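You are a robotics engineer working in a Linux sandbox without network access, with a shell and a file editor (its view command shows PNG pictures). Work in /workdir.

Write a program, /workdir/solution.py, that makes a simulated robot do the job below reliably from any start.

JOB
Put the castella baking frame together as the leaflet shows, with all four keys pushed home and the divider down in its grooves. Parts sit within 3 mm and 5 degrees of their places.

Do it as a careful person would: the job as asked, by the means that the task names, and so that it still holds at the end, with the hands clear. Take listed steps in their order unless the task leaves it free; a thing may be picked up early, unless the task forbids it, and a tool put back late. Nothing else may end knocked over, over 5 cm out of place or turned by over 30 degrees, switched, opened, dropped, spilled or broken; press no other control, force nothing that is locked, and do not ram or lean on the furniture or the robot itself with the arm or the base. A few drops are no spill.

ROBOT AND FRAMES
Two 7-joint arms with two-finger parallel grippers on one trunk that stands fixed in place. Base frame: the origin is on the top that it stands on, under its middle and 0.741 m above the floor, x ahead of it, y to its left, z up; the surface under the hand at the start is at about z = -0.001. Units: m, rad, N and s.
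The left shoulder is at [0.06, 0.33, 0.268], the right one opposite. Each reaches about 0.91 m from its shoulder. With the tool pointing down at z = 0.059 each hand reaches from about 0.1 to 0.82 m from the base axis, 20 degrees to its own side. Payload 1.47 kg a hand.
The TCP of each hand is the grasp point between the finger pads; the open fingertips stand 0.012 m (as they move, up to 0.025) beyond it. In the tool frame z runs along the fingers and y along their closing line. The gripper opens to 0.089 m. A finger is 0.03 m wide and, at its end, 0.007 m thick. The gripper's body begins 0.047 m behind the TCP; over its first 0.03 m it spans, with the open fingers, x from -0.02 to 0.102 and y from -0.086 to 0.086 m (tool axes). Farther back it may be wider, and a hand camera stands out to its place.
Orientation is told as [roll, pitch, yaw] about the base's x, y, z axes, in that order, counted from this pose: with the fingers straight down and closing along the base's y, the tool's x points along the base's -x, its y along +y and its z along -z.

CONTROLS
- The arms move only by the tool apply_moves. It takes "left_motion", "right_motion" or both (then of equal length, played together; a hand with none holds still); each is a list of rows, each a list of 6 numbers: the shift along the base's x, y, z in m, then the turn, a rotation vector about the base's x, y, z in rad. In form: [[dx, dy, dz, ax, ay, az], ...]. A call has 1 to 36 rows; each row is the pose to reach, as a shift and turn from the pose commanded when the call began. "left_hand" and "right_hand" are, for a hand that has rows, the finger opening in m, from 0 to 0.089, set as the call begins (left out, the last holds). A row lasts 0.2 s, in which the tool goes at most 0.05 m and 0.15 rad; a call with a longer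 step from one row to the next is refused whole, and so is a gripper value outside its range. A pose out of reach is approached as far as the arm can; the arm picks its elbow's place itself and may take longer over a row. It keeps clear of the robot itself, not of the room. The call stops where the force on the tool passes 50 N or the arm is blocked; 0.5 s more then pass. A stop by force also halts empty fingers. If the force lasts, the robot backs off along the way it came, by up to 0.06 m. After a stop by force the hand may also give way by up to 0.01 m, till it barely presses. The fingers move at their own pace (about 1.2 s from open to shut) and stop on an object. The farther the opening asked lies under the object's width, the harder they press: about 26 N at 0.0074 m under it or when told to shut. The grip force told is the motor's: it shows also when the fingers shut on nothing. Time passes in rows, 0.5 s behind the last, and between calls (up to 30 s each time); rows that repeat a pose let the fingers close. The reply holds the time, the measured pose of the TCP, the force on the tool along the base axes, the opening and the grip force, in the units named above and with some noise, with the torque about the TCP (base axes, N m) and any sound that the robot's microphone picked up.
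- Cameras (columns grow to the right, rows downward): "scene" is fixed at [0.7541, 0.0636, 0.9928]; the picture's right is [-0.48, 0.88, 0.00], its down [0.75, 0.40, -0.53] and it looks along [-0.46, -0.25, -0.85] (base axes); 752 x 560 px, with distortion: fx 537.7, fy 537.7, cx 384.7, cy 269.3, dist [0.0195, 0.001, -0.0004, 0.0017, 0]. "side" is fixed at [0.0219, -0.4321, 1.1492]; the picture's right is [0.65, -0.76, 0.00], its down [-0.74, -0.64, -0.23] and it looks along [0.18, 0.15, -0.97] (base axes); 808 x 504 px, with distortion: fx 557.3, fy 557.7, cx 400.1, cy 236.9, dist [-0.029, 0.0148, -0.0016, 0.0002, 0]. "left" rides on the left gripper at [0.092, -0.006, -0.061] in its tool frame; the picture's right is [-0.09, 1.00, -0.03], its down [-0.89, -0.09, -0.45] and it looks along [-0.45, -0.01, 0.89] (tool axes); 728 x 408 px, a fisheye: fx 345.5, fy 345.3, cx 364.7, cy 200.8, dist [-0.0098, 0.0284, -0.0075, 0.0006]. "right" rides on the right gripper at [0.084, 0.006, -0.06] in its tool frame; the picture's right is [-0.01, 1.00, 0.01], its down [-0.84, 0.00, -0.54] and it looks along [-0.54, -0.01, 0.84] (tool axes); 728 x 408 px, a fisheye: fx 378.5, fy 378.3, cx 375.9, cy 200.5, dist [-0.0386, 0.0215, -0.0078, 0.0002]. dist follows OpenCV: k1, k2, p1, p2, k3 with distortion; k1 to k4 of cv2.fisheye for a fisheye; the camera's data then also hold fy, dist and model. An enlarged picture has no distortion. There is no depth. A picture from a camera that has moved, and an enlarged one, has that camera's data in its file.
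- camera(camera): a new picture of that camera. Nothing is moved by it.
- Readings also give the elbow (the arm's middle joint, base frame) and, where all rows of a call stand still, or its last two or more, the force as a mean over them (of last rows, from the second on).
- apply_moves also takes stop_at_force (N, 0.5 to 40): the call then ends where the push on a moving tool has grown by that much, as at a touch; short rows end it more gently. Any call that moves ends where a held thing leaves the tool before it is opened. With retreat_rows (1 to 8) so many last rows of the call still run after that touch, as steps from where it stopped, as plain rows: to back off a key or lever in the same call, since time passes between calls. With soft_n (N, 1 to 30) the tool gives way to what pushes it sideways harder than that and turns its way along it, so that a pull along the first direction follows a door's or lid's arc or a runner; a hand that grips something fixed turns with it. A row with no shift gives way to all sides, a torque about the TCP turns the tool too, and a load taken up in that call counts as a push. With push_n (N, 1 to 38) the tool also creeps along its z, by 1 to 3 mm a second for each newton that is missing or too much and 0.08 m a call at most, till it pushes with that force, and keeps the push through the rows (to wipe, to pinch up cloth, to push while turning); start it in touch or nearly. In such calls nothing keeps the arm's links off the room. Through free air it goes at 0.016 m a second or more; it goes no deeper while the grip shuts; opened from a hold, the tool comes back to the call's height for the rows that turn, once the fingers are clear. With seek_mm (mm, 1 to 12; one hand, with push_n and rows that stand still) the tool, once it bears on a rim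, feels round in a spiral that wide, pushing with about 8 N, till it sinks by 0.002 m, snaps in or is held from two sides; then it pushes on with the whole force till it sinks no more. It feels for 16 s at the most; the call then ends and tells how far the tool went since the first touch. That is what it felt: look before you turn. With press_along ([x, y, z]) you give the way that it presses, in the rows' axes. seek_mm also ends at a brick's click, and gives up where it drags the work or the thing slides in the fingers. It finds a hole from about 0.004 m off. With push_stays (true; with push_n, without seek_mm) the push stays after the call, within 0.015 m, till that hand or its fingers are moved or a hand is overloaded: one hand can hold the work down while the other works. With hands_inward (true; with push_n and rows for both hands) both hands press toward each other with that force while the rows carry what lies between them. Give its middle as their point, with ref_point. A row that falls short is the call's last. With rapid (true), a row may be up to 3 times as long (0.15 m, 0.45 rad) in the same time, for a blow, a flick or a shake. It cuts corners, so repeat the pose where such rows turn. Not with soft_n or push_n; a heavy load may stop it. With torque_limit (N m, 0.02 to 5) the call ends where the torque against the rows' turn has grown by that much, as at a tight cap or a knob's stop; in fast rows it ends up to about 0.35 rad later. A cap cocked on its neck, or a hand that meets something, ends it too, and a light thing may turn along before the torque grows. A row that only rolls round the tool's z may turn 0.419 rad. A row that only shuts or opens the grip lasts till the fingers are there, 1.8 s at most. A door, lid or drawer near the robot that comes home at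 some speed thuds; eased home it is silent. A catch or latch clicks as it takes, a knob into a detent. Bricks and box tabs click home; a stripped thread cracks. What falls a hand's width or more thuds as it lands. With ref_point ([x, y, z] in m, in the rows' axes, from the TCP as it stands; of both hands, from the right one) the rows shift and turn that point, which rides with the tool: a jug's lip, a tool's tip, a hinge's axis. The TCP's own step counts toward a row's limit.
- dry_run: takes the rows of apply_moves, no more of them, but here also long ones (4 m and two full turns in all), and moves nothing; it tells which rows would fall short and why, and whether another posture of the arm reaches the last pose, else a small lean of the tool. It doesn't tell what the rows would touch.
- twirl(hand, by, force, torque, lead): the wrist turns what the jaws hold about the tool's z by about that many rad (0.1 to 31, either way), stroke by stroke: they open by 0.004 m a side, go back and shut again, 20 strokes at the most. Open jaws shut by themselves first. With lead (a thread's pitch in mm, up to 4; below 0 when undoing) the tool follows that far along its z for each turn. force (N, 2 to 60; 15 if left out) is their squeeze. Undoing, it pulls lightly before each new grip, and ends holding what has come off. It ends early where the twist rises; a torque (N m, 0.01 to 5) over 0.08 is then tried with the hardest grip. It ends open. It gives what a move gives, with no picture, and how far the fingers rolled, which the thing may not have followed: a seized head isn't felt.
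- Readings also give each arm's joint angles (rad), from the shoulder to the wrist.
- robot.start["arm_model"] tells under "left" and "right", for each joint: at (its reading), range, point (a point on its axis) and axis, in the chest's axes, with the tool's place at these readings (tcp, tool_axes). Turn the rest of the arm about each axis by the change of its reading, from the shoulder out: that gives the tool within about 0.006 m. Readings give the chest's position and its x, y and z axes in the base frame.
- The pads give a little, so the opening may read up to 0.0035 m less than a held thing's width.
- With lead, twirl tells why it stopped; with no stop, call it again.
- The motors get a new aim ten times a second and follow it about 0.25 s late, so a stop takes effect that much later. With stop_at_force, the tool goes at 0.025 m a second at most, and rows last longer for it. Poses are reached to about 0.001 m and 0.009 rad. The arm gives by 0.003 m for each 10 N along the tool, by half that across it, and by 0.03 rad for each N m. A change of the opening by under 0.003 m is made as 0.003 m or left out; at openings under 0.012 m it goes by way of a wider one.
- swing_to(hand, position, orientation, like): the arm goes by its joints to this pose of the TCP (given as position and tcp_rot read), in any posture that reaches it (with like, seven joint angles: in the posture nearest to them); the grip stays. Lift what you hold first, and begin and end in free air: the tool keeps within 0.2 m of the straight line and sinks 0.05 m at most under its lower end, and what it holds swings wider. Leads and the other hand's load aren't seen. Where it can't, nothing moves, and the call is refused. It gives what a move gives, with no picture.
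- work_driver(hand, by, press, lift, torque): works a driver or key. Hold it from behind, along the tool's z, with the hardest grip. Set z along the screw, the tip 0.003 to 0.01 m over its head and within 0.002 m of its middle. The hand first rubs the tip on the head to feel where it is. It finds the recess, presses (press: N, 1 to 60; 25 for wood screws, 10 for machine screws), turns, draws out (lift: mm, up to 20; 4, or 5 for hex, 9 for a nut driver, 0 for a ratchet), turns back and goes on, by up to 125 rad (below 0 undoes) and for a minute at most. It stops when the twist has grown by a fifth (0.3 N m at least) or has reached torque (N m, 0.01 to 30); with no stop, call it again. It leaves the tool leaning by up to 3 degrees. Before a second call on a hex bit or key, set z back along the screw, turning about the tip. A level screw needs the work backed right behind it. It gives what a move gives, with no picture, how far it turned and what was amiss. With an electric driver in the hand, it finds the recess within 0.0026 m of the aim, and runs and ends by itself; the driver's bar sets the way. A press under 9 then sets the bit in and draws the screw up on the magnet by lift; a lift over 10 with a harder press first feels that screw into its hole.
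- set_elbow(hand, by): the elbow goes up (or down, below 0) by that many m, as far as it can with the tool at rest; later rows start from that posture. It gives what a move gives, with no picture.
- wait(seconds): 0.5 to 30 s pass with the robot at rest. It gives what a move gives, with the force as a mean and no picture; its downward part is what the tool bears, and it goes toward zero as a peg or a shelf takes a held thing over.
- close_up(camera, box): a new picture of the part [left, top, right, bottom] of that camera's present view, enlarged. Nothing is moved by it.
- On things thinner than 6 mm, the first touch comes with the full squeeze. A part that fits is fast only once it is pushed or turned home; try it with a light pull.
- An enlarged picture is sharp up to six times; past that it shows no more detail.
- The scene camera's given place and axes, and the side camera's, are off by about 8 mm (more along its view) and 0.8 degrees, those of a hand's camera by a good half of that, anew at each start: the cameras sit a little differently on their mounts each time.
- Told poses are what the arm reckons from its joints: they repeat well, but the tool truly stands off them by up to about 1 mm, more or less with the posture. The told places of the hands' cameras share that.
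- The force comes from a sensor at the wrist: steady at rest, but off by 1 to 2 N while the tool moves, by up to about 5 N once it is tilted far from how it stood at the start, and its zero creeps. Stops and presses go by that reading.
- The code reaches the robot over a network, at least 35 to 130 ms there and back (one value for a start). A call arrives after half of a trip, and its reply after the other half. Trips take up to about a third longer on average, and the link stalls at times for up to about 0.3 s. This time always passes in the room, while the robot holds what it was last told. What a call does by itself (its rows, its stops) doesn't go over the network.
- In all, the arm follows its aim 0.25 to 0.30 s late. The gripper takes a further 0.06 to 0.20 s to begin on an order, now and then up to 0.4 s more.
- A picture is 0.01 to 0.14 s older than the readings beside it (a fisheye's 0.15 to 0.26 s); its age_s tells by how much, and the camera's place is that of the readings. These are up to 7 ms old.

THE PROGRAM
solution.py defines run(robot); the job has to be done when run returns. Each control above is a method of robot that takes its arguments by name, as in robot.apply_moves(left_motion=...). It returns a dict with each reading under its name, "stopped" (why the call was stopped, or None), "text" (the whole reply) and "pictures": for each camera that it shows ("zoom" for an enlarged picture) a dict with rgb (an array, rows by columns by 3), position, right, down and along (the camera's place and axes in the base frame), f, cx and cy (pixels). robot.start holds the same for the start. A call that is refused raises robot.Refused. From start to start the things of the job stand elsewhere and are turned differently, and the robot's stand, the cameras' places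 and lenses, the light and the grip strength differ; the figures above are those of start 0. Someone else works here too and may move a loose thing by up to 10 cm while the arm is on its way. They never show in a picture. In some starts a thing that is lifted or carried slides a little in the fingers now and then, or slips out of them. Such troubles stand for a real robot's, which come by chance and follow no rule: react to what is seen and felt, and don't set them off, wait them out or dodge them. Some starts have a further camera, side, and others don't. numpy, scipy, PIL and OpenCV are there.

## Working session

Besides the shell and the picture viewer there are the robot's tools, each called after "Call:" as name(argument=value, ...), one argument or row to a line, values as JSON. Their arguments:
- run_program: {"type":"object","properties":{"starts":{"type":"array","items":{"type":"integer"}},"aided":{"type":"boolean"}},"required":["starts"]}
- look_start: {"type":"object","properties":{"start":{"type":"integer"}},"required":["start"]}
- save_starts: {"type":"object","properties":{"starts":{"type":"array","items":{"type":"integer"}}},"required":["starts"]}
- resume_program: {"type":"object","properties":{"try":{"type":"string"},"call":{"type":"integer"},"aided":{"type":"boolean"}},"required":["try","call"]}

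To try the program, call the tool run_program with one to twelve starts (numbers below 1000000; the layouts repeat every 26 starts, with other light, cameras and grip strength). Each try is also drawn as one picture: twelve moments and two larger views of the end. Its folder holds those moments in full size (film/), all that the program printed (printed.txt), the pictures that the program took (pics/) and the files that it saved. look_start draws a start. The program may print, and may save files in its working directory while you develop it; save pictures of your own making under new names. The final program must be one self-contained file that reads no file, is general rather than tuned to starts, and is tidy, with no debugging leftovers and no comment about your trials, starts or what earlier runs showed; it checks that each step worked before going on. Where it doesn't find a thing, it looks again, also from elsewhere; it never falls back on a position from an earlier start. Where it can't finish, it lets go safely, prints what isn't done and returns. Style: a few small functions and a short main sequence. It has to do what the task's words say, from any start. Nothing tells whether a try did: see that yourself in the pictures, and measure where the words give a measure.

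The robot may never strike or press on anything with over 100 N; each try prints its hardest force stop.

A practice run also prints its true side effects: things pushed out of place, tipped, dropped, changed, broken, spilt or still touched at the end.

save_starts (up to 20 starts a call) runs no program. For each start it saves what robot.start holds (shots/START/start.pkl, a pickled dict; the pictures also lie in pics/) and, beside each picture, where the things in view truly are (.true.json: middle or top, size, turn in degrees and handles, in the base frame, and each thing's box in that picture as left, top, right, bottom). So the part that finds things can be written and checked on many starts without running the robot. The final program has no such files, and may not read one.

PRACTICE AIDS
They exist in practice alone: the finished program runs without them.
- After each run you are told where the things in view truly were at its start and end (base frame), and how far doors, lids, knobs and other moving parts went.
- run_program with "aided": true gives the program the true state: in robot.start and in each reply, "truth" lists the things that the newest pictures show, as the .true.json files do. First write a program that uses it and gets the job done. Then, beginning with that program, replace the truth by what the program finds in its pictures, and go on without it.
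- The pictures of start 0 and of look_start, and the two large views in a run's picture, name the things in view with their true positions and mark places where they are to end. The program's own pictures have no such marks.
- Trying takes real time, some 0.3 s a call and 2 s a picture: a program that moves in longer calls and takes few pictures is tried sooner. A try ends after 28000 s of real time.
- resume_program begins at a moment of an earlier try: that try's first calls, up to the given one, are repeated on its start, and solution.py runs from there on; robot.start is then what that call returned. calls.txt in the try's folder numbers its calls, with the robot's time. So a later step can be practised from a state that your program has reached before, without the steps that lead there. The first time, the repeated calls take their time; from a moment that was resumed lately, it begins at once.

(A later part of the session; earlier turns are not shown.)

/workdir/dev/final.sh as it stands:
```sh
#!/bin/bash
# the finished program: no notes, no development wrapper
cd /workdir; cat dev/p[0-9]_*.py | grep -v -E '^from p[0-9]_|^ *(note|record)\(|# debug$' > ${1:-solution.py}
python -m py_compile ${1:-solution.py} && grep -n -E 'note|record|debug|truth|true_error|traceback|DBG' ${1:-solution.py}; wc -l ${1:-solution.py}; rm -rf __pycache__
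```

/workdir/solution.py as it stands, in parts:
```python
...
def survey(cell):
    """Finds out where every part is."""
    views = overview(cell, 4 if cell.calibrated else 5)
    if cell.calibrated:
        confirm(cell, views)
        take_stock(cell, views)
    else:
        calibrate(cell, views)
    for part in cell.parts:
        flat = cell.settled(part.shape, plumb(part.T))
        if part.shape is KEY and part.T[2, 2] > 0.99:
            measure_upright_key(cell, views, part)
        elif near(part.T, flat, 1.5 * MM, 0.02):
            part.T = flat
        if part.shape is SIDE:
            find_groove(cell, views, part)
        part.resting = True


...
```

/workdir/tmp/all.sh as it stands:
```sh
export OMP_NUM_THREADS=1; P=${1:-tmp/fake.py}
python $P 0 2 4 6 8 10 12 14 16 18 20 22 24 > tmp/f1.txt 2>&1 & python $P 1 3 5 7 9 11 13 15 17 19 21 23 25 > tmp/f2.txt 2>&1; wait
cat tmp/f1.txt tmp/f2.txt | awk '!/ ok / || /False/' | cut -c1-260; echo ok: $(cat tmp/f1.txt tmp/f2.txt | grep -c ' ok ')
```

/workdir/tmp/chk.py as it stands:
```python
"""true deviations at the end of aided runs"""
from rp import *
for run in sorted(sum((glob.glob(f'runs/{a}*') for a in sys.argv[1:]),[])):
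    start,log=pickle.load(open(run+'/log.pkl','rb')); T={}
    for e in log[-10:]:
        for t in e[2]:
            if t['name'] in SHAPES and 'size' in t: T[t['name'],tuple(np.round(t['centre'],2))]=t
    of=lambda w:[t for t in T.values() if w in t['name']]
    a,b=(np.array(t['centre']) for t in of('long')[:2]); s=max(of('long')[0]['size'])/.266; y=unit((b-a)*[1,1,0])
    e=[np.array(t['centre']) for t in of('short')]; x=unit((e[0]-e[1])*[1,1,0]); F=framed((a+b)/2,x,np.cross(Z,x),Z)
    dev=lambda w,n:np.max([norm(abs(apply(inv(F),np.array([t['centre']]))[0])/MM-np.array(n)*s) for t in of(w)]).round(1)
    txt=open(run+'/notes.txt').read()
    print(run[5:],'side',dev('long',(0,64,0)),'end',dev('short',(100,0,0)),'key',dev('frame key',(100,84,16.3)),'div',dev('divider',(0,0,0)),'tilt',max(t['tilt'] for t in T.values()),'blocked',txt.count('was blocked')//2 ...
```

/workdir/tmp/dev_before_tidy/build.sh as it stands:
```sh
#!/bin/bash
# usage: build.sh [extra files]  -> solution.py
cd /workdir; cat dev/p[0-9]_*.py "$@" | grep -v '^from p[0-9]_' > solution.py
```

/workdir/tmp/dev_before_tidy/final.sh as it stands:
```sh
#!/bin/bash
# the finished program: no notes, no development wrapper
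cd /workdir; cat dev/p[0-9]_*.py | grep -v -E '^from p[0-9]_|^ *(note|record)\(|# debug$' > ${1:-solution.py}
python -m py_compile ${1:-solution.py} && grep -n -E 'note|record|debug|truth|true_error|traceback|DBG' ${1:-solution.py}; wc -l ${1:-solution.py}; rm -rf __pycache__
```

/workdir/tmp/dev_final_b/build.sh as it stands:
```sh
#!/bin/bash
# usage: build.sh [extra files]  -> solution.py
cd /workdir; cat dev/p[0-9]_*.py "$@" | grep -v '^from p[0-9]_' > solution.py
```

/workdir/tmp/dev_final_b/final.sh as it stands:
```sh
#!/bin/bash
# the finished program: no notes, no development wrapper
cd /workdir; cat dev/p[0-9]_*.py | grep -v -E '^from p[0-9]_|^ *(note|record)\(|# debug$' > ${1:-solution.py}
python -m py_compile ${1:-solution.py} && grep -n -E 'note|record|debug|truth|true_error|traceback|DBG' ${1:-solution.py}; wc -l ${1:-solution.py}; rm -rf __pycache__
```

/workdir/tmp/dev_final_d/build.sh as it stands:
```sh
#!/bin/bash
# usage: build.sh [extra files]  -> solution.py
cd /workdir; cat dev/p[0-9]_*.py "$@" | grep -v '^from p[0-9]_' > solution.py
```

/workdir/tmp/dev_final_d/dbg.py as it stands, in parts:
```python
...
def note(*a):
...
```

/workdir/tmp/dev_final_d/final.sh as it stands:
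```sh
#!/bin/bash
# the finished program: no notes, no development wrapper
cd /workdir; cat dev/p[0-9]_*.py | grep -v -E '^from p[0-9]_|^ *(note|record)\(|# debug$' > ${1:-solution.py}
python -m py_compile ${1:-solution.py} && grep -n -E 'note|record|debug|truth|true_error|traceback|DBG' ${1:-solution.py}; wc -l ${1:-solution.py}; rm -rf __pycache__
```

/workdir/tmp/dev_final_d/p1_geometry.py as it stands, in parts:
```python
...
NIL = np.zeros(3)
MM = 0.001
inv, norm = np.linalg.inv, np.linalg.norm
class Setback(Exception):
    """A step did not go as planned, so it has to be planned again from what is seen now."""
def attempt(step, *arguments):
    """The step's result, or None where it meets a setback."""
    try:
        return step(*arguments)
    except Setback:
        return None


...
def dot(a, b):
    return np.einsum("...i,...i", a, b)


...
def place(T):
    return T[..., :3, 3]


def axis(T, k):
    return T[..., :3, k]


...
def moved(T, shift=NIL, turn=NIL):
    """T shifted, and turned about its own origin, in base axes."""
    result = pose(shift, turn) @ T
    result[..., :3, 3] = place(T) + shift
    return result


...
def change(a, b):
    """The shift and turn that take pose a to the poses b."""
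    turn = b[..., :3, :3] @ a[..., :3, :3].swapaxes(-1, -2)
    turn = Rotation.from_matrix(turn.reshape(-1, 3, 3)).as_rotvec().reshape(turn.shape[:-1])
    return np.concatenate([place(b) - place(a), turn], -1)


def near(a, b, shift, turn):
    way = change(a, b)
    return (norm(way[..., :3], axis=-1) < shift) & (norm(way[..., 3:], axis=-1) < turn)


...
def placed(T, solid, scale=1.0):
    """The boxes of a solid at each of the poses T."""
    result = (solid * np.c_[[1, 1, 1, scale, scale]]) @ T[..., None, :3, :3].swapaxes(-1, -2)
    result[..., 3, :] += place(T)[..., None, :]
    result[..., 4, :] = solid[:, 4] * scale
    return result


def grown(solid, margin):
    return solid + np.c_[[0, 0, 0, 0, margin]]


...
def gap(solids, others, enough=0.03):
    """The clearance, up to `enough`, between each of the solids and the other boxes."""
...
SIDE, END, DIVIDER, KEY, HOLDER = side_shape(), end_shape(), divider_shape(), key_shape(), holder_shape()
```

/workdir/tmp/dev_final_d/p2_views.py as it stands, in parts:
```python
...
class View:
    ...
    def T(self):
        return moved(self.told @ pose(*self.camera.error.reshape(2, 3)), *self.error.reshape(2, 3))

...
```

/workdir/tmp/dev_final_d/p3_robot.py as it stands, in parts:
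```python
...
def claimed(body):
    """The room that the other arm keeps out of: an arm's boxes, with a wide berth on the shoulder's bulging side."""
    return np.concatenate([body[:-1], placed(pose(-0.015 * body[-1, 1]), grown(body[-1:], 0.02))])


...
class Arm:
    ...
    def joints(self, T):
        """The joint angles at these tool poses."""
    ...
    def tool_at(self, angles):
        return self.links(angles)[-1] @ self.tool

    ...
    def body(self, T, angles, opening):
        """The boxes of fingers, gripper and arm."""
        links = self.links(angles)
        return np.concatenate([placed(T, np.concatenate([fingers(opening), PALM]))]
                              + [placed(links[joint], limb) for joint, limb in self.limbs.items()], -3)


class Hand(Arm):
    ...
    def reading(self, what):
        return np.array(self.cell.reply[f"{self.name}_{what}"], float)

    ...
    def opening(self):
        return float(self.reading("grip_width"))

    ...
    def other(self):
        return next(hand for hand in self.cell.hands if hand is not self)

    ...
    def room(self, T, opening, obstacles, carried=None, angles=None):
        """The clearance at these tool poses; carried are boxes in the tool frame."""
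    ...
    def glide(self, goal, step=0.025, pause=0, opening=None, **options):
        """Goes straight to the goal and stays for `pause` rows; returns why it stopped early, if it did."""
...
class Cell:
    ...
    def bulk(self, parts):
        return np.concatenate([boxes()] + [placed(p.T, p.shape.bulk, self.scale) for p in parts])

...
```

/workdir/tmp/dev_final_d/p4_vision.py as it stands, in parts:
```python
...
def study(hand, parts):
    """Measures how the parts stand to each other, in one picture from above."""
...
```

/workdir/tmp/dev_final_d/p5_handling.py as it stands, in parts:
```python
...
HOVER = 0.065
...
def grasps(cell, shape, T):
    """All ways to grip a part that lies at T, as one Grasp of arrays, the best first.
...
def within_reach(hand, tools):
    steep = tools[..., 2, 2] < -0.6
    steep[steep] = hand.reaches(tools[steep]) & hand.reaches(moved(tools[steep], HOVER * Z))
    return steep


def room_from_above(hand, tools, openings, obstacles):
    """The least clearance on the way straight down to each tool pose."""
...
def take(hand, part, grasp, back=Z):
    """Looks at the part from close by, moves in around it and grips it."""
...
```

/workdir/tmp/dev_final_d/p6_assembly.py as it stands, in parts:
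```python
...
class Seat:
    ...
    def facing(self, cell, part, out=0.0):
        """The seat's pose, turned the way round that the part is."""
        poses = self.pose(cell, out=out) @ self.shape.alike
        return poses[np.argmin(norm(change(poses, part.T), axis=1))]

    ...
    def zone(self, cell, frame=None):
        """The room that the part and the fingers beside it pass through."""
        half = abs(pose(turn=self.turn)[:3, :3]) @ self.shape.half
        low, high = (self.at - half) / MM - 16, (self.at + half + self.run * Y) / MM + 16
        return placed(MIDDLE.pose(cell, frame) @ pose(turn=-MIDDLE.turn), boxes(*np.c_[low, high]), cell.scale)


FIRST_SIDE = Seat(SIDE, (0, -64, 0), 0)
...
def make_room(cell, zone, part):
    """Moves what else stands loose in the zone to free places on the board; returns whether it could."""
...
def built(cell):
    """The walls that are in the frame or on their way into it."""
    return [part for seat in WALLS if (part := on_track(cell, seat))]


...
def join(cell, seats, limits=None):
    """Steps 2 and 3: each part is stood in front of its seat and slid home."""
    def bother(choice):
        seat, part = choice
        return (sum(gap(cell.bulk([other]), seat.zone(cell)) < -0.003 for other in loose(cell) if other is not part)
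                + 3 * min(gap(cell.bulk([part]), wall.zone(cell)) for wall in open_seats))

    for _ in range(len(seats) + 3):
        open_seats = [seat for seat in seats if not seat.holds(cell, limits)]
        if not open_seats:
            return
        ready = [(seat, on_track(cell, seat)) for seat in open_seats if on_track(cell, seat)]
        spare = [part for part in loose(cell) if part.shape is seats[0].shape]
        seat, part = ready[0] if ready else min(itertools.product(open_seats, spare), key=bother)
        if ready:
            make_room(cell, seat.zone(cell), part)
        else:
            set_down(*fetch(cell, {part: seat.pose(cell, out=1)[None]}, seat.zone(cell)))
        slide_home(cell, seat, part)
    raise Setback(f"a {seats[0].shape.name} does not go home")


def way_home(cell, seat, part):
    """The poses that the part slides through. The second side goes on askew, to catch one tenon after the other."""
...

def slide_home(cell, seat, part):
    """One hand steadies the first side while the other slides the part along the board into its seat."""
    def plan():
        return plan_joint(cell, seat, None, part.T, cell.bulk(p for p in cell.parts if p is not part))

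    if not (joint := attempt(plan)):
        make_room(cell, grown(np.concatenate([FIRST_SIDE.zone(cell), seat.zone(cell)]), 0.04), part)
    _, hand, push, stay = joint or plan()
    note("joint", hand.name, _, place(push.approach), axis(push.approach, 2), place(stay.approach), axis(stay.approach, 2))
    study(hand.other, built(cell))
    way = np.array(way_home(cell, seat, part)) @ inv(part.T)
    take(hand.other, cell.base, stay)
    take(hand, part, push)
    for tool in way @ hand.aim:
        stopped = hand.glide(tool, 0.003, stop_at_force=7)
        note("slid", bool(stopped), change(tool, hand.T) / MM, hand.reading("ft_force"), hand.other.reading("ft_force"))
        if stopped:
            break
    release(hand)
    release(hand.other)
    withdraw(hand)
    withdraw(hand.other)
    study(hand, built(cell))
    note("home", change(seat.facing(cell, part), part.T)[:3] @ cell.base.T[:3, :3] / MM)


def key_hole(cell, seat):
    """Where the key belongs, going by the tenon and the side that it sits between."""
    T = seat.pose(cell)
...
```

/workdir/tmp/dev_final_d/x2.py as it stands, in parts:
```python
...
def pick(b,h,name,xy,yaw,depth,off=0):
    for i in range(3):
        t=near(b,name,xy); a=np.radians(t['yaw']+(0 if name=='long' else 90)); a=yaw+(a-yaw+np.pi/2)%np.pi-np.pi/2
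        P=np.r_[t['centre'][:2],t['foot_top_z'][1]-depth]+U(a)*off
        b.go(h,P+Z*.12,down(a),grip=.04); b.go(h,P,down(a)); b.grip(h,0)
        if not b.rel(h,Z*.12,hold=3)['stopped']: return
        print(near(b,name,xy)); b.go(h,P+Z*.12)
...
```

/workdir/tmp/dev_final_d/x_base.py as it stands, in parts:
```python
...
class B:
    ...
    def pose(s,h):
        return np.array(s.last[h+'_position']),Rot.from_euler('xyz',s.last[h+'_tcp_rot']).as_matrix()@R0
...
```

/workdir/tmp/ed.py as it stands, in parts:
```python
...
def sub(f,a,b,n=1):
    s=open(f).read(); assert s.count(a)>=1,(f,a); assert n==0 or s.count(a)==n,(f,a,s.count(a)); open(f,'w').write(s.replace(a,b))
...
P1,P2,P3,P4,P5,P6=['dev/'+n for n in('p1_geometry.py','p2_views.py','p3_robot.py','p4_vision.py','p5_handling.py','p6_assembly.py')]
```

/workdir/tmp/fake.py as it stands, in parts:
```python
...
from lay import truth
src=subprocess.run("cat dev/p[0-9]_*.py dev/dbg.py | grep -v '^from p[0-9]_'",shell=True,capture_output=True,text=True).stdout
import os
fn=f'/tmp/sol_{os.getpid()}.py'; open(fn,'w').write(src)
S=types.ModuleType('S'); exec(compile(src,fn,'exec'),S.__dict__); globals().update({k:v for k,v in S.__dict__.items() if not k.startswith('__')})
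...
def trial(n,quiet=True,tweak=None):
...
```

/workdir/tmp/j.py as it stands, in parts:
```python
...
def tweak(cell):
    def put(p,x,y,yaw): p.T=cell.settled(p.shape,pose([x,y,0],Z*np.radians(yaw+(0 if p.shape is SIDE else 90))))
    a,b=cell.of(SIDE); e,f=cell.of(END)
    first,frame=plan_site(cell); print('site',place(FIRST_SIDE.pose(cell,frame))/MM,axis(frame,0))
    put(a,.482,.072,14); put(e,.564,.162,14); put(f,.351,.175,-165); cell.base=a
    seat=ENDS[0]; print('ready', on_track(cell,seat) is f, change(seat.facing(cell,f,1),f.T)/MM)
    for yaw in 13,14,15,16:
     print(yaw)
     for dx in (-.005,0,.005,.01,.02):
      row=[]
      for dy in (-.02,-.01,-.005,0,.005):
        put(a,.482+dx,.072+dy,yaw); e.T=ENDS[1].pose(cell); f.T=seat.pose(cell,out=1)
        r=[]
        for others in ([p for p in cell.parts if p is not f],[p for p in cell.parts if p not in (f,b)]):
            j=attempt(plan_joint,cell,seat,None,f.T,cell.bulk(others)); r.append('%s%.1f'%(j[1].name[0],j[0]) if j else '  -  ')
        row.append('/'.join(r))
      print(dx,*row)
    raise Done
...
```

```bash
cd /workdir && cat > tmp/e.py <<'E'
from ed import *
fn(P6,'plan_joint','''
def sliding_grasps(hand, shape, T, shifts, obstacles):
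    """The hand's wide, square grasps on a part at T that are in reach and free at each of the shifts."""
    every = grasps(hand.cell, shape, T)
    square = near(every.approach @ every.hold, np.eye(4), MM, 0.01)
    every = pick(every, square & (every.opening > every.width + 0.012))
    tools = moved((T @ every.approach)[:, None], shifts)
    kept = within_reach(hand, tools).all(1)
    for k in range(len(shifts)):
        kept[kept] = room_from_above(hand, tools[kept, k], every.opening[kept], obstacles) > 0.003
    return pick(every, kept)


def plan_joint(cell, seat, frame, start, others):
    """Grasps for one hand to steady the first side while the other slides a part from `start` to its seat."""
    base, goal = FIRST_SIDE.pose(cell, frame), seat.pose(cell, frame)
    stroke = axis(base, 1) * dot(axis(base, 1), place(goal) - place(start))
    stages, seated = np.array([stroke, NIL, stroke + HOVER * Z, HOVER * Z]), placed(goal, seat.shape.bulk, cell.scale)

    def usable(hand, shape, T, shifts, obstacles):
        every = sliding_grasps(hand, shape, T, shifts[:2], obstacles)
        angles = hand.joints(moved((T @ every.approach)[:, None], shifts))
        swinging_in = angles[:, -1:] - np.c_[[0.12, 0.25]] * np.eye(7)[0]
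        angles = np.concatenate([angles, swinging_in], 1)
        return every, hand.body(hand.tool_at(angles), angles, 0.04)

    best = np.inf,
    for worker in cell.hands:
        pushes, pushing = usable(worker, seat.shape, start, stages, others)
        stays, staying = usable(worker.other, SIDE, base, NIL[None], np.concatenate([others, seated]))
        awkward = stays.cost + 20 * abs(place(stays.approach)[:, 0] - seat.at[0])
        for k in np.argsort(awkward):
            better = np.flatnonzero(1.5 * pushes.cost + awkward[k] < best[0])
            for stage in range(pushing.shape[1]):
                if len(better):
                    better = better[gap(pushing[better, stage], claimed(staying[k, 0]), 0.018) >= 0.018]
            for j in better[:1]:
                best = 1.5 * pushes.cost[j] + awkward[k], worker, pick(pushes, j), pick(stays, k)
    if np.isinf(best[0]):
        raise Setback(f"the hands have no room to slide the {seat.shape.name} home")
    return best


def plan_lone_push(cell, seat, part):
    """A grasp for one hand to slide the part to its seat while the other stays parked."""
    others, plans = cell.bulk(p for p in cell.parts if p is not part), []
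    shifts = np.array([place(seat.pose(cell)) - place(part.T), NIL])
    for hand in cell.hands:
        pushes = sliding_grasps(hand, part.shape, part.T, shifts, np.concatenate([others, hand.other.parked]))
        plans += [(cost, hand, pick(pushes, 0), None) for cost in pushes.cost[:1]]
    if not plans:
        raise Setback(f"neither hand has room to slide the {part.shape.name} home")
    return min(plans, key=lambda plan: plan[0])
''')
fn(P6,'slide_home','''
def slide_home(cell, seat, part):
    """One hand slides the part along the board into its seat; the other steadies the first side if it has room."""
    def plan():
        return attempt(plan_joint, cell, seat, None, part.T, cell.bulk(p for p in cell.parts if p is not part))

    if not (joint := plan()):
        make_room(cell, grown(np.concatenate([FIRST_SIDE.zone(cell), seat.zone(cell)]), 0.04), part)
        joint = plan()
    if not joint or cell.rng.random() < cell.unrest - 0.3:
        joint = plan_lone_push(cell, seat, part)
    _, hand, push, stay = joint
    note("joint", hand.name, _, place(push.approach), axis(push.approach, 2), stay and place(stay.approach))
    study(hand.other if stay else hand, built(cell))
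    way = np.array(way_home(cell, seat, part)) @ inv(part.T)
    if stay:
        take(hand.other, cell.base, stay)
    take(hand, part, push)
    for tool in way @ hand.aim:
        stopped = hand.glide(tool, 0.003, stop_at_force=7)
        note("slid", bool(stopped), change(tool, hand.T) / MM, hand.reading("ft_force"), hand.other.reading("ft_force"))
        if stopped:
            break
    for action, holder in itertools.product((release, withdraw), (hand, hand.other) if stay else (hand,)):
        action(holder)
    study(hand, built(cell))
    note("home", change(seat.facing(cell, part), part.T)[:3] @ cell.base.T[:3, :3] / MM)
''')
E
PYTHONPATH=$PYTHONPATH:tmp python tmp/e.py && cat > dev/x14.py <<'E'


# development only: every joint is made with one hand
_plan_joint = plan_joint


def plan_joint(cell, seat, frame, start, others):
    if frame is None:
        raise Setback("one hand only")
    return _plan_joint(cell, seat, frame, start, others)
E
time bash tmp/all.sh; sed 's#dev/dbg.py#dev/dbg.py dev/x14.py#' tmp/fake.py > tmp/fake14.py; time bash tmp/all.sh tmp/fake14.py
```

```text
ok: 26
ok: 26
real	3m6.293s
user	5m34.919s
sys	0m17.340s

real	2m53.025s
user	5m18.816s
sys	0m11.437s
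```

```bash
cd /workdir && dev/build.sh dev/dbg.py dev/x14.py && python -m py_compile solution.py
```

```text
(no output)
```

Call:
run_program(
  starts=[9132,9133,9136,9123],
  aided=true,
)

```text
start 9132: the program ran to its end; ended at 558 s after 299 calls; force stops 0; side effects: none; picture: runs/058_start9132/film.png
truly, at the start (base frame, m): long frame side middle [0.474, 0.322, 0.04], turned -174.0 degrees; short frame end middle [0.55, 0.232, 0.04], turned 135.0 degrees; long frame side middle [0.144, 0.157, 0.04], turned -125.0 degrees; loaf divider middle [0.706, 0.264, 0.04], turned 15.0 degrees; frame key middle [0.752, 0.39, 0.055], turned -171.0 degrees; frame key middle [0.762, 0.33, 0.055], turned -171.0 degrees; short frame end middle [0.326, 0.129, 0.04], turned 125.0 degrees; frame key middle [0.772, 0.269, 0.055], turned -171.0 degrees; frame key middle [0.781, 0.209, 0.055], turned -176.0 degrees; leaflet middle [0.385, 0.448, 0.125], turned 15.0 degrees; green prep board middle [0.458, 0.177, -0.001], turned 15.0 degrees; bag sealer power button middle [0.307, 0.841, 0.133], slid to -0.0 (shut 0.0, open 0.004); key holder middle [0.767, 0.303, 0.029], turned -171.0 degrees; open biscuit bag middle [0.566, 0.89, 0.113], turned 129.0 degrees; bag sealer arm middle [0.246, 0.963, 0.251], turned to -0.0 degrees (shut 0.0, open 24.0)
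truly, at the end (base frame, m): long frame side middle [0.484, 0.067, 0.04], turned 14.0 degrees; short frame end middle [0.565, 0.155, 0.04], turned -166.0 degrees; long frame side middle [0.452, 0.193, 0.04], turned -166.0 degrees; loaf divider middle [0.468, 0.13, 0.04], turned -166.0 degrees; frame key middle [0.586, 0.072, 0.057], turned -166.0 degrees; frame key middle [0.544, 0.238, 0.057], turned 15.0 degrees; short frame end middle [0.37, 0.105, 0.04], turned 14.0 degrees; frame key middle [0.349, 0.189, 0.057], turned 14.0 degrees; frame key middle [0.391, 0.022, 0.057], turned -166.0 degrees; leaflet middle [0.385, 0.448, 0.125], turned 15.0 degrees
truly, parts that move: bag sealer power button slides from 0 (shut) to 4 (open) mm: -0 at the start, -0 to -0 on the way, -0 at the end; bag sealer arm turns from 0 (shut) to 24 (open) degrees: -0 at the start, -0 to -0 on the way, -0 at the end
The frame is together.
calls 299 pictures 72 real 802 cpu 67

start 9133: the program ran to its end; ended at 594 s after 327 calls; force stops 0; side effects: none; picture: runs/058_start9133/film.png
truly, at the start (base frame, m): long frame side middle [0.491, -0.199, 0.036], turned 3.0 degrees; short frame end middle [0.276, -0.152, 0.036], turned -16.0 degrees; long frame side middle [0.83, -0.316, 0.036], turned 111.0 degrees; loaf divider middle [0.238, -0.137, 0.036], turned 152.0 degrees; frame key middle [0.09, -0.207, 0.05], turned -20.0 degrees; frame key middle [0.109, -0.154, 0.05], turned -20.0 degrees; short frame end middle [0.493, -0.282, 0.036], turned -67.0 degrees; frame key middle [0.128, -0.1, 0.05], turned -20.0 degrees; frame key middle [0.147, -0.047, 0.05], turned -20.0 degrees; leaflet middle [0.383, -0.445, 0.124], turned 165.0 degrees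; key holder middle [0.118, -0.13, 0.026], turned -20.0 degrees; green prep board middle [0.486, -0.177, -0.003], turned 167.0 degrees
truly, at the end (base frame, m): long frame side middle [0.368, -0.111, 0.036], turned -104.0 degrees; short frame end middle [0.404, -0.216, 0.036], turned 76.0 degrees; long frame side middle [0.486, -0.139, 0.036], turned 76.0 degrees; loaf divider middle [0.427, -0.125, 0.036], turned 76.0 degrees; frame key middle [0.527, -0.053, 0.052], turned -104.0 degrees; frame key middle [0.482, -0.234, 0.052], turned -104.0 degrees; short frame end middle [0.449, -0.034, 0.036], turned -104.0 degrees; frame key middle [0.372, -0.015, 0.052], turned 76.0 degrees; frame key middle [0.327, -0.197, 0.052], turned 76.0 degrees; leaflet middle [0.383, -0.445, 0.124], turned 165.0 degrees; bag sealer power button middle [0.289, -0.832, 0.131], slid to -0.0 (shut 0.0, open 0.004); open biscuit bag middle [0.059, -0.735, 0.111], turned -122.0 degrees; bag sealer arm middle [0.282, -0.968, 0.25], turned to -0.0 degrees (shut 0.0, open 24.0)
truly, parts that move: bag sealer power button slides from 0 (shut) to 4 (open) mm: -0 at the start, -0 to -0 on the way, -0 at the end; bag sealer arm turns from 0 (shut) to 24 (open) degrees: -0 at the start, -0 to -0 on the way, -0 at the end
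The frame is together.
calls 327 pictures 77 real 826 cpu 65

start 9136: the program ran to its end; ended at 627 s after 340 calls; force stops 0; side effects: none; picture: runs/058_start9136/film.png
truly, at the start (base frame, m): long frame side middle [0.492, -0.209, 0.041], turned -179.0 degrees; short frame end middle [0.383, -0.124, 0.041], turned 107.0 degrees; long frame side middle [0.838, -0.155, 0.041], turned -177.0 degrees; loaf divider middle [0.236, -0.07, 0.041], turned -176.0 degrees; frame key middle [0.174, -0.17, 0.056], turned 5.0 degrees; frame key middle [0.168, -0.108, 0.056], turned 5.0 degrees; short frame end middle [0.623, -0.086, 0.041], turned -100.0 degrees; frame key middle [0.163, -0.047, 0.056], turned 5.0 degrees; frame key middle [0.158, 0.014, 0.056], turned 5.0 degrees; leaflet middle [0.484, -0.35, 0.126], turned 178.0 degrees; key holder middle [0.166, -0.081, 0.029], turned 5.0 degrees; green prep board middle [0.509, -0.07, -0.001], turned 178.0 degrees; bag sealer power button middle [0.46, -0.749, 0.133], slid to -0.0 (shut 0.0, open 0.004)
truly, at the end (base frame, m): long frame side middle [0.475, 0.069, 0.041], turned 179.0 degrees; short frame end middle [0.372, 0.004, 0.041], turned -1.0 degrees; long frame side middle [0.473, -0.062, 0.041], turned -1.0 degrees; loaf divider middle [0.474, 0.003, 0.041], turned -1.0 degrees; frame key middle [0.371, -0.082, 0.058], turned -180.0 degrees; frame key middle [0.575, -0.084, 0.058], turned 180.0 degrees; short frame end middle [0.575, 0.002, 0.041], turned -1.0 degrees; frame key middle [0.373, 0.091, 0.058], turned 0.0 degrees; frame key middle [0.577, 0.089, 0.058], turned -1.0 degrees; leaflet middle [0.484, -0.35, 0.126], turned 178.0 degrees; open biscuit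 bag middle [0.248, -0.724, 0.114], turned -98.0 degrees
truly, parts that move: bag sealer power button slides from 0 (shut) to 4 (open) mm: -0 at the start, -0 to -0 on the way, -0 at the end
Setback: a short end slipped out of the left hand.
Setback: a long side slipped out of the right hand.
Setback: a long side is not where it was.
The frame is together.
calls 340 pictures 92 real 928 cpu 95

start 9123: the program ran to its end; ended at 551 s after 306 calls; force stops 0; side effects: none; picture: runs/058_start9123/film.png
truly, at the start (base frame, m): long frame side middle [0.395, -0.069, 0.043], turned -134.0 degrees; short frame end middle [0.416, -0.287, 0.043], turned -81.0 degrees; long frame side middle [0.369, 0.333, 0.043], turned 141.0 degrees; loaf divider middle [0.445, -0.322, 0.043], turned -80.0 degrees; frame key middle [0.555, -0.372, 0.058], turned 102.0 degrees; frame key middle [0.492, -0.388, 0.058], turned 104.0 degrees; short frame end middle [0.395, 0.178, 0.043], turned 47.0 degrees; frame key middle [0.429, -0.403, 0.058], turned 104.0 degrees; frame key middle [0.366, -0.419, 0.058], turned 104.0 degrees; green prep board middle [0.376, -0.054, -0.001], turned -80.0 degrees; leaflet middle [0.651, -0.003, 0.126], turned -80.0 degrees; key holder middle [0.464, -0.395, 0.031], turned 104.0 degrees
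truly, at the end (base frame, m): long frame side middle [0.399, -0.083, 0.043], turned 11.0 degrees; short frame end middle [0.49, 0.005, 0.043], turned 11.0 degrees; long frame side middle [0.372, 0.053, 0.043], turned -169.0 degrees; loaf divider middle [0.385, -0.015, 0.043], turned 11.0 degrees; frame key middle [0.298, -0.126, 0.06], turned -169.0 degrees; frame key middle [0.473, 0.095, 0.06], turned 11.0 degrees; short frame end middle [0.28, -0.036, 0.043], turned 11.0 degrees; frame key middle [0.508, -0.084, 0.06], turned -169.0 degrees; frame key middle [0.263, 0.054, 0.06], turned 11.0 degrees
The frame is together.
calls 306 pictures 74 real 794 cpu 66
```

```bash
cd /workdir && for d in runs/058_*; do echo $d; grep -E ' (joint|home|SETBACK|SOUND|STOP)|slid True' $d/notes.txt | cut -c1-170; done; PYTHONPATH=$PYTHONPATH:tmp python tmp/chk.py 058 2>&1 | tail
```

```text
runs/058_start9123
#79 joint left 1.86 [0.   0.   0.03] [ 0.  0. -1.] None
#93 home [1.27 0.88 0.  ]
#125 joint left 1.86 [0.   0.   0.03] [ 0.  0. -1.] None
#139 home [-1.27  1.01  0.  ]
#152 joint left 1.86 [0.   0.   0.03] [ 0.  0. -1.] None
#169 home [0.27 0.88 0.  ]
runs/058_start9132
#82 joint left 1.8 [0.   0.   0.03] [ 0.  0. -1.] None
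#96 home [-0.8   0.55  0.  ]
#114 joint right 1.8 [0.   0.   0.03] [ 0.  0. -1.] None
#128 home [0.33 0.72 0.  ]
#142 joint right 1.8 [0.   0.   0.03] [ 0.  0. -1.] None
#160 home [0.42 1.01 0.  ]
runs/058_start9133
#98 joint left 1.72 [0.   0.   0.03] [ 0.  0. -1.] None
#112 home [0.86 0.73 0.  ]
#125 joint left 1.72 [0.   0.   0.03] [ 0.  0. -1.] None
#139 home [-1.18  3.    0.  ]
#139 joint left 1.72 [0.   0.   0.03] [ 0.  0. -1.] None
#153 home [-0.78  0.64  0.  ]
#170 joint left 1.72 [0.   0.   0.03] [ 0.  0. -1.] None
#190 home [-0.64  0.49  0.  ]
runs/058_start9136
#73 STOP swing_to stopped (left hand): the held thing left the tool; the commanded pose is now the measured one
#73 SETBACK assemble join set_down travel arrives swing take_reply check_load
#110 joint left 1.8 [0.   0.   0.03] [ 0.  0. -1.] None
#127 home [1.58 1.   0.  ]
#140 joint left 1.8 [0.   0.   0.03] [ 0.  0. -1.] None
#154 home [-0.78  0.43  0.  ]
#165 STOP apply_moves stopped in row 5 (right hand): the held thing left the tool; the commanded pose is now the measured one
#165 SETBACK assemble join set_down travel arrives glide take_reply check_load
#190 joint left 1.8 [0.   0.   0.03] [ 0.  0. -1.] None
#208 home [0.15 0.48 1.94]
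#317 SETBACK assemble insert_divider lower_into look
058_start9123 side 0.8 end 0.8 key 2.2 div 0.5 tilt 0 blocked 0 astray 0 setbacks 0 thud 0
058_start9132 side 0.3 end 1.0 key 1.9 div 0.0 tilt 0 blocked 0 astray 0 setbacks 0 thud 0
058_start9133 side 0.7 end 0.6 key 1.6 div 0.0 tilt 0 blocked 0 astray 0 setbacks 0 thud 0
058_start9136 side 0.5 end 1.0 key 1.0 div 0.5 tilt 0 blocked 0 astray 0 setbacks 3 thud 0
```

```bash
cd /workdir && awk '{n=substr($1,2)+0} n>=160 && n<=212 || n>=312 && n<=330' runs/058_start9136/notes.txt | grep -v -E ' key | divider|holder' | cut -c1-190 | head -60; sed -n '/^def freedom/,/^def matches/p;/^def relocate/,/^def survey/p' dev/p4_vision.py
```

```text
#162 grip long side 0.0184 0.0184 [ 0.5 -0.2 -0.3]
#165 STOP apply_moves stopped in row 5 (right hand): the held thing left the tool; the commanded pose is now the measured one
#165 SETBACK assemble join set_down travel arrives glide take_reply check_load
#190     relocate short end [0.84 0.83 0.44]
#190     relocate long side [0.87 0.87 0.27]
#190     relocate long side [0.23 0.27 0.17]
#190     relocate short end [0.84 0.84 0.42]
#190 look left 10 pic 54 view [ 0.05  0.   -0.08 -0.26 -0.34  1.04]
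#190      short end moved [0. 0. 0. 0. 0. 0.] sup 0.83/673 err [ 0.5 -0.8  0.8 -0.4  0. ]
#190      long side moved [0. 0. 0. 0. 0. 0.] sup 0.87/725 err [ 0.7 -0.5  0.8  0.2  0. ]
#190      long side moved [0. 0. 0. 0. 0. 0.] sup 0.79/924 err [ 0.  -0.8  2.7 -0.1  0. ]
#190      short end moved [0. 0. 0. 0. 0. 0.] sup 0.84/1011 err [ 0.9 -0.8  0.8  0.4  0. ]
#190 joint left 1.8 [0.   0.   0.03] [ 0.  0. -1.] None
#193     relocate long side [0.91 0.9  0.44]
#193     relocate short end [0.83 0.83 0.35]
#193     relocate short end [0.88 0.88 0.41]
#193     relocate long side [0.79 0.79 0.27]
#193 look left 1 pic 55 view [0. 0. 0. 0. 0. 0.]
#193      long side moved [-0.2 -0.8  0.   0.   0.   0.9] sup 0.93/145 err [ 0.5 -1.3  0.8  0.2  0. ]
#193      short end moved [ 0.  -0.4  0.   0.   0.   1.3] sup 0.85/164 err [ 1.  -1.1  0.8  0.5  0. ]
#193      short end moved [ 0.6 -0.6  0.   0.   0.   1.3] sup 0.92/118 err [ 1.2 -1.4  0.8 -0.3  0. ]
#193      long side moved [ 0.1  0.7  0.   0.   0.  -5.9] sup 0.81/208 err [ 0.1 -0.1  2.7 -0.5  0. ]
#193 tips [ 2.22 -2.57] [49.64 49.63]
#195     relocate long side [0.93 0.93 0.65]
#195 look left 1 pic 56 view [0. 0. 0. 0. 0. 0.]
#195      long side moved [-4.3  0.   0.  -0.  -0.   1.7] sup 1.00/72 err [-4.2 -0.1  2.7 -0.4  0. ]
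#198 grip long side 0.0184 0.0184 [ 0.  -0.1 -0.2]
#199 slid False [ 1.23  0.2   2.58 -2.06  1.93  0.67] [0.8 0.1 1.6] [-0.2  0.1  0.1]
#200 slid False [ 0.27 -0.2   2.38 -4.99 -0.29 -0.83] [ 0.1 -0.8  2.4] [-0.2  0.1  0.1]
#201 slid False [-0.23  0.27  2.48 -4.99 -0.29  0.17] [-1.5  0.5  3.8] [-0.2  0.2  0.2]
#202 slid False [ 0.65 -0.49  2.58 -5.99 -2.    3.95] [ 0.8 -0.9  2.9] [-0.2  0.1  0.2]
#203 slid False [ 0.71 -0.5   2.28 -2.02 -1.98  1.7 ] [ 0.6 -1.5  2.7] [-0.2  0.1  0.2]
#204 slid False [ 0.39 -0.7   2.18 -4.02 -1.96  1.7 ] [-0.1 -1.2  3.4] [-0.2  0.1  0.3]
#208     relocate long side [0.84 0.84 0.48]
#208     relocate short end [0.76 0.75 0.37]
#208     relocate short end [0.87 0.87 0.38]
#208     relocate long side [0.89 0.89 0.31]
#208 look left 1 pic 57 view [0. 0. 0. 0. 0. 0.]
#208      long side moved [0.4 2.5 0.  0.  0.  3.2] sup 0.87/130 err [0.9 0.1 0.8 0.4 0. ]
#208      short end moved [ 1.3  2.   0.   0.   0.  15.1] sup 0.78/121 err [ 1.3 -0.2  0.8  0.4  0. ]
#208      short end moved [ -0.8   1.6   0.    0.    0.  -10.9] sup 0.91/131 err [ 0.3 -0.8  0.8  0.1  0. ]
#208      long side moved [ 4.5  1.3  0.  -0.  -0.  -2.3] sup 0.92/141 err [1.4 0.  2.7 0.3 0. ]
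#208 home [0.15 0.48 1.94]
#211 look left 1 pic 58 view [0. 0. 0. 0. 0. 0.]
#313 pushed [ 0.48 -0.52 -0.56  5.11 -3.81 -0.85] [-0.6  0.2  3.5]
#317     relocate long side [0.8  0.21 0.79]
#317     relocate short end [0.93 0.93 0.53]
#317     relocate short end [0.88 0.88 0.29]
#317     relocate long side [0.59 0.57 0.3 ]
#317 look left 2 pic 82 view [-0.57  0.76  0.04  0.87  0.35 -0.37]
#317      long side moved [-0.2  0.2  0.   0.   0.  -0.2] sup 0.85/205 err [0.1 0.2 0.8 0.4 0. ]
#317      short end moved [-0.5  0.3  0.   0.   0.  -0.5] sup 0.95/196 err [0.6 0.3 0.8 0.4 0. ]
#317      short end moved [ 0.3  0.1  0.   0.   0.  -0.3] sup 0.90/141 err [0.5 0.3 0.8 0.2 0. ]
#317      long side moved [-0.6  0.2  0.   0.   0.  -2.8] sup 0.56/218 err [-0.2 -0.1  2.7  0.2  0. ]
#317 SETBACK assemble insert_divider lower_into look
def freedom(cell, part):
    """How the part may be off its pose, as columns of shifts and turns."""
    for hand in cell.hands:
        if hand.load is part and not part.resting:
            return np.kron(np.eye(2), hand.T[:3, :3]) @ IN_FINGERS
    return SLIDING if part.resting else FREE


def fit(cell, views, parts, reaches, fixed=(), calibrate=False):
    """Moves the parts and nudges the views till their edges agree, looking so many mm far in each round.

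    The fixed views stay put. To calibrate, the cameras' errors, the board's level and the parts'
    scale are fitted too.
    """
    spreads = {part: freedom(cell, part) for part in parts}
    spreads[cell] = np.diag([0.02, 0.1, 0, 0, 0, 0]) * calibrate
    for view in views:
        spreads[view] = np.diag([0.7, 0.7, 0.7, 1.8, 1.8, 1.8]) * MM * (view not in fixed)
        spreads[view.camera] = np.diag([8, 8, 8, 14, 14, 14]) * MM * calibrate
    slots = {owner: np.arange(6) + 6 * k for k, owner in enumerate(spreads)}
    state = np.concatenate([np.linalg.pinv(spreads[o]) @ getattr(o, "error", np.zeros(6)) for o in spreads])
    for reach in np.array(reaches) * MM:
        normal, pull, solid = np.eye(len(state)), -state, cell.solid({*cell.parts, *parts})
        for view, part in itertools.product(views, parts):
            if found := find_edges(cell, view, part, solid, reach):
                _, points, across, miss, clear, grain = found
                lens, lever = view.T, points - place(part.T)
                blind = -np.c_[across, np.cross(points - place(lens), across)]
                growth = dot(across, lever + Z * part.resting * (part.T[2, 3] - cell.level)) / cell.scale
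                effects = {part: np.c_[across, np.cross(lever, across)], view: blind,
                           view.camera: blind @ np.kron(np.eye(2), lens[:3, :3]),
                           cell: np.c_[across[:, 2] * part.resting, growth, np.zeros((len(points), 4))]}
                effect = np.hstack([effects[owner] @ spreads[owner] for owner in effects])
                weight = clear / (1 + (miss / np.hypot(0.4 * grain, 0.3 * reach)) ** 2) / np.hypot(1.5 * grain, MM) ** 2
                slot = np.concatenate([slots[owner] for owner in effects])
                normal[np.ix_(slot, slot)] += effect.T * weight @ effect
                pull[slot] += effect.T * weight @ miss
        step = np.linalg.solve(normal, pull)
        state += step
        for owner, spread in spreads.items():
            owner.nudge(spread @ step[slots[owner]])
        for part in {*cell.parts, *parts}:
            part.T = cell.settled(part.shape, part.T) if calibrate and part.resting else part.T


def matches(cell, views, part):
def relocate(cell, views, part):
    """Fits the part anew, searching around where it was."""
    spread, expected, trials = freedom(cell, part), part.T, []
    guesses = moved(part.T, *np.split(cell.rng.normal(size=(600, 6)) @ spread.T, 2, 1))
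    guesses = evolve(guesses, rating(cell, views, part.shape, place(part.T)), part.shape, spread)[:2]
    turned = expected @ KEY.similar[1:] if part.shape is KEY and not part.resting else ()
    for part.T in (expected, *turned, *guesses):
        fit(cell, views, [part], (3, 2, 2, 1, 1), views)
        score, count = support(cell, views, part)
        surprise = min(norm(np.linalg.pinv(spread) @ change(expected, part.T)), 3)
        trials.append((score * count / (count + 5) - 0.05 * surprise, part.T))
    note("    relocate", part.shape.name, [t[0] for t in trials])
    part.T = max(trials, key=lambda trial: trial[0])[1]


def refit(cell, views, parts, fixed=()):
    fit(cell, views, [part for part in parts if part.resting and part.shape is not KEY], (5, 4, 3, 2, 1), fixed)
    for part in parts:
        relocate(cell, views, part)
    fit(cell, views, parts, (2, 1, 1), fixed)


def measure_upright_key(cell, views, key):
    """Measures how the key stands and which way round: in a hole it is plumb, its hidden shank on the hole's side."""
    def merit(T):
        key.T = T
        off = norm((holes - apply(T, KEY.bulk[1:, 3] * cell.scale))[:, :2], axis=1).min()
        return support(cell, views, key)[0] - 6 * min(off, 0.012) - 0.08 * (not near(T, plumb(T), MM, 0.002))

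    holes = np.concatenate([apply(part.T, part.shape.holes * cell.scale) for part in cell.parts])
    key.resting = False
    fit(cell, views, [key], (3, 2, 2, 1), views)
    key.T = max((*(plumb(key.T) @ KEY.similar), *(key.T @ KEY.similar)), key=merit)
    note("    key", support(cell, views, key)[0], key.T[2, :3], true_error(key))


def confirm(cell, views):
    """Fits the known parts anew, and counts as lost those that are not clearly seen."""
    expected = {part: part.T for part in cell.parts}
    for part in cell.parts:
        part.resting &= bool(near(part.T, plumb(part.T), MM, 0.002))
    refit(cell, views, cell.parts)
    record(cell, views, cell.parts)
    scores, cell.parts = {part: support(cell, views, part)[0] for part in cell.parts}, []
    for part in sorted(scores, key=scores.get, reverse=True):
        if scores[part] > CERTAIN + 0.08 and distinct(cell, part):
            cell.parts.append(part)
        else:
            cell.lost.append(Part(part.shape, expected[part]))


def survey(cell):
```

```bash
cd /workdir && cat > tmp/e.py <<'E'
from ed import *
sub(P4,'elif near(part.T, flat, 1.5 * MM, 0.02):','elif near(part.T, flat, 4 * MM, 0.02):')
E
PYTHONPATH=$PYTHONPATH:tmp python tmp/e.py; dev/final.sh; cp solution.py tmp/final_e.py; cat > tmp/drift.py <<'E'
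"""the frame drifts at each joint, as it does when pushed"""
import sys; sys.path[:0]=['tmp']
import fake
from fake import *
seed=int(os.environ.get('SEED',0)); size=float(os.environ.get('SIZE',1))
_slide=S.slide_home
for a in sys.argv[1:]:
    rng=np.random.default_rng(int(a)+100*seed); lone=[]
    def drift(cell):
        c=place(cell.base.T); M=pose(c+rng.normal(size=3)*[.006,.006,0]*size,Z*rng.normal()*.035*size)@pose(-c); B=built(cell)
        new=np.concatenate([placed(M@p.T,p.shape.bulk,cell.scale) for p in B])
        if gap(new,np.concatenate([cell.bulk(p for p in cell.parts if p not in B),cell.furniture]))>0:
            for p in B: p.T=M@p.T
    def slide(cell,seat,part):
        drift(cell); _slide(cell,seat,part)
    S.slide_home=slide
    def lp(*x): lone.append(1); return plan_lone_push(*x)
    S.plan_lone_push=lp
    trial(int(a))
    if lone: print(a,'lone',len(lone))
E
for s in 1 2; do SEED=$s bash tmp/all.sh tmp/drift.py; done
```

```text
2007 solution.py
6 lone 1
ok: 26
6 lone 1
ok: 26
```

```bash
cd /workdir && for s in 3 4; do SIZE=4 SEED=$s bash tmp/all.sh tmp/drift.py; done
```

```text
ok: 26
6 lone 1
20 lone 1
ok: 26
```

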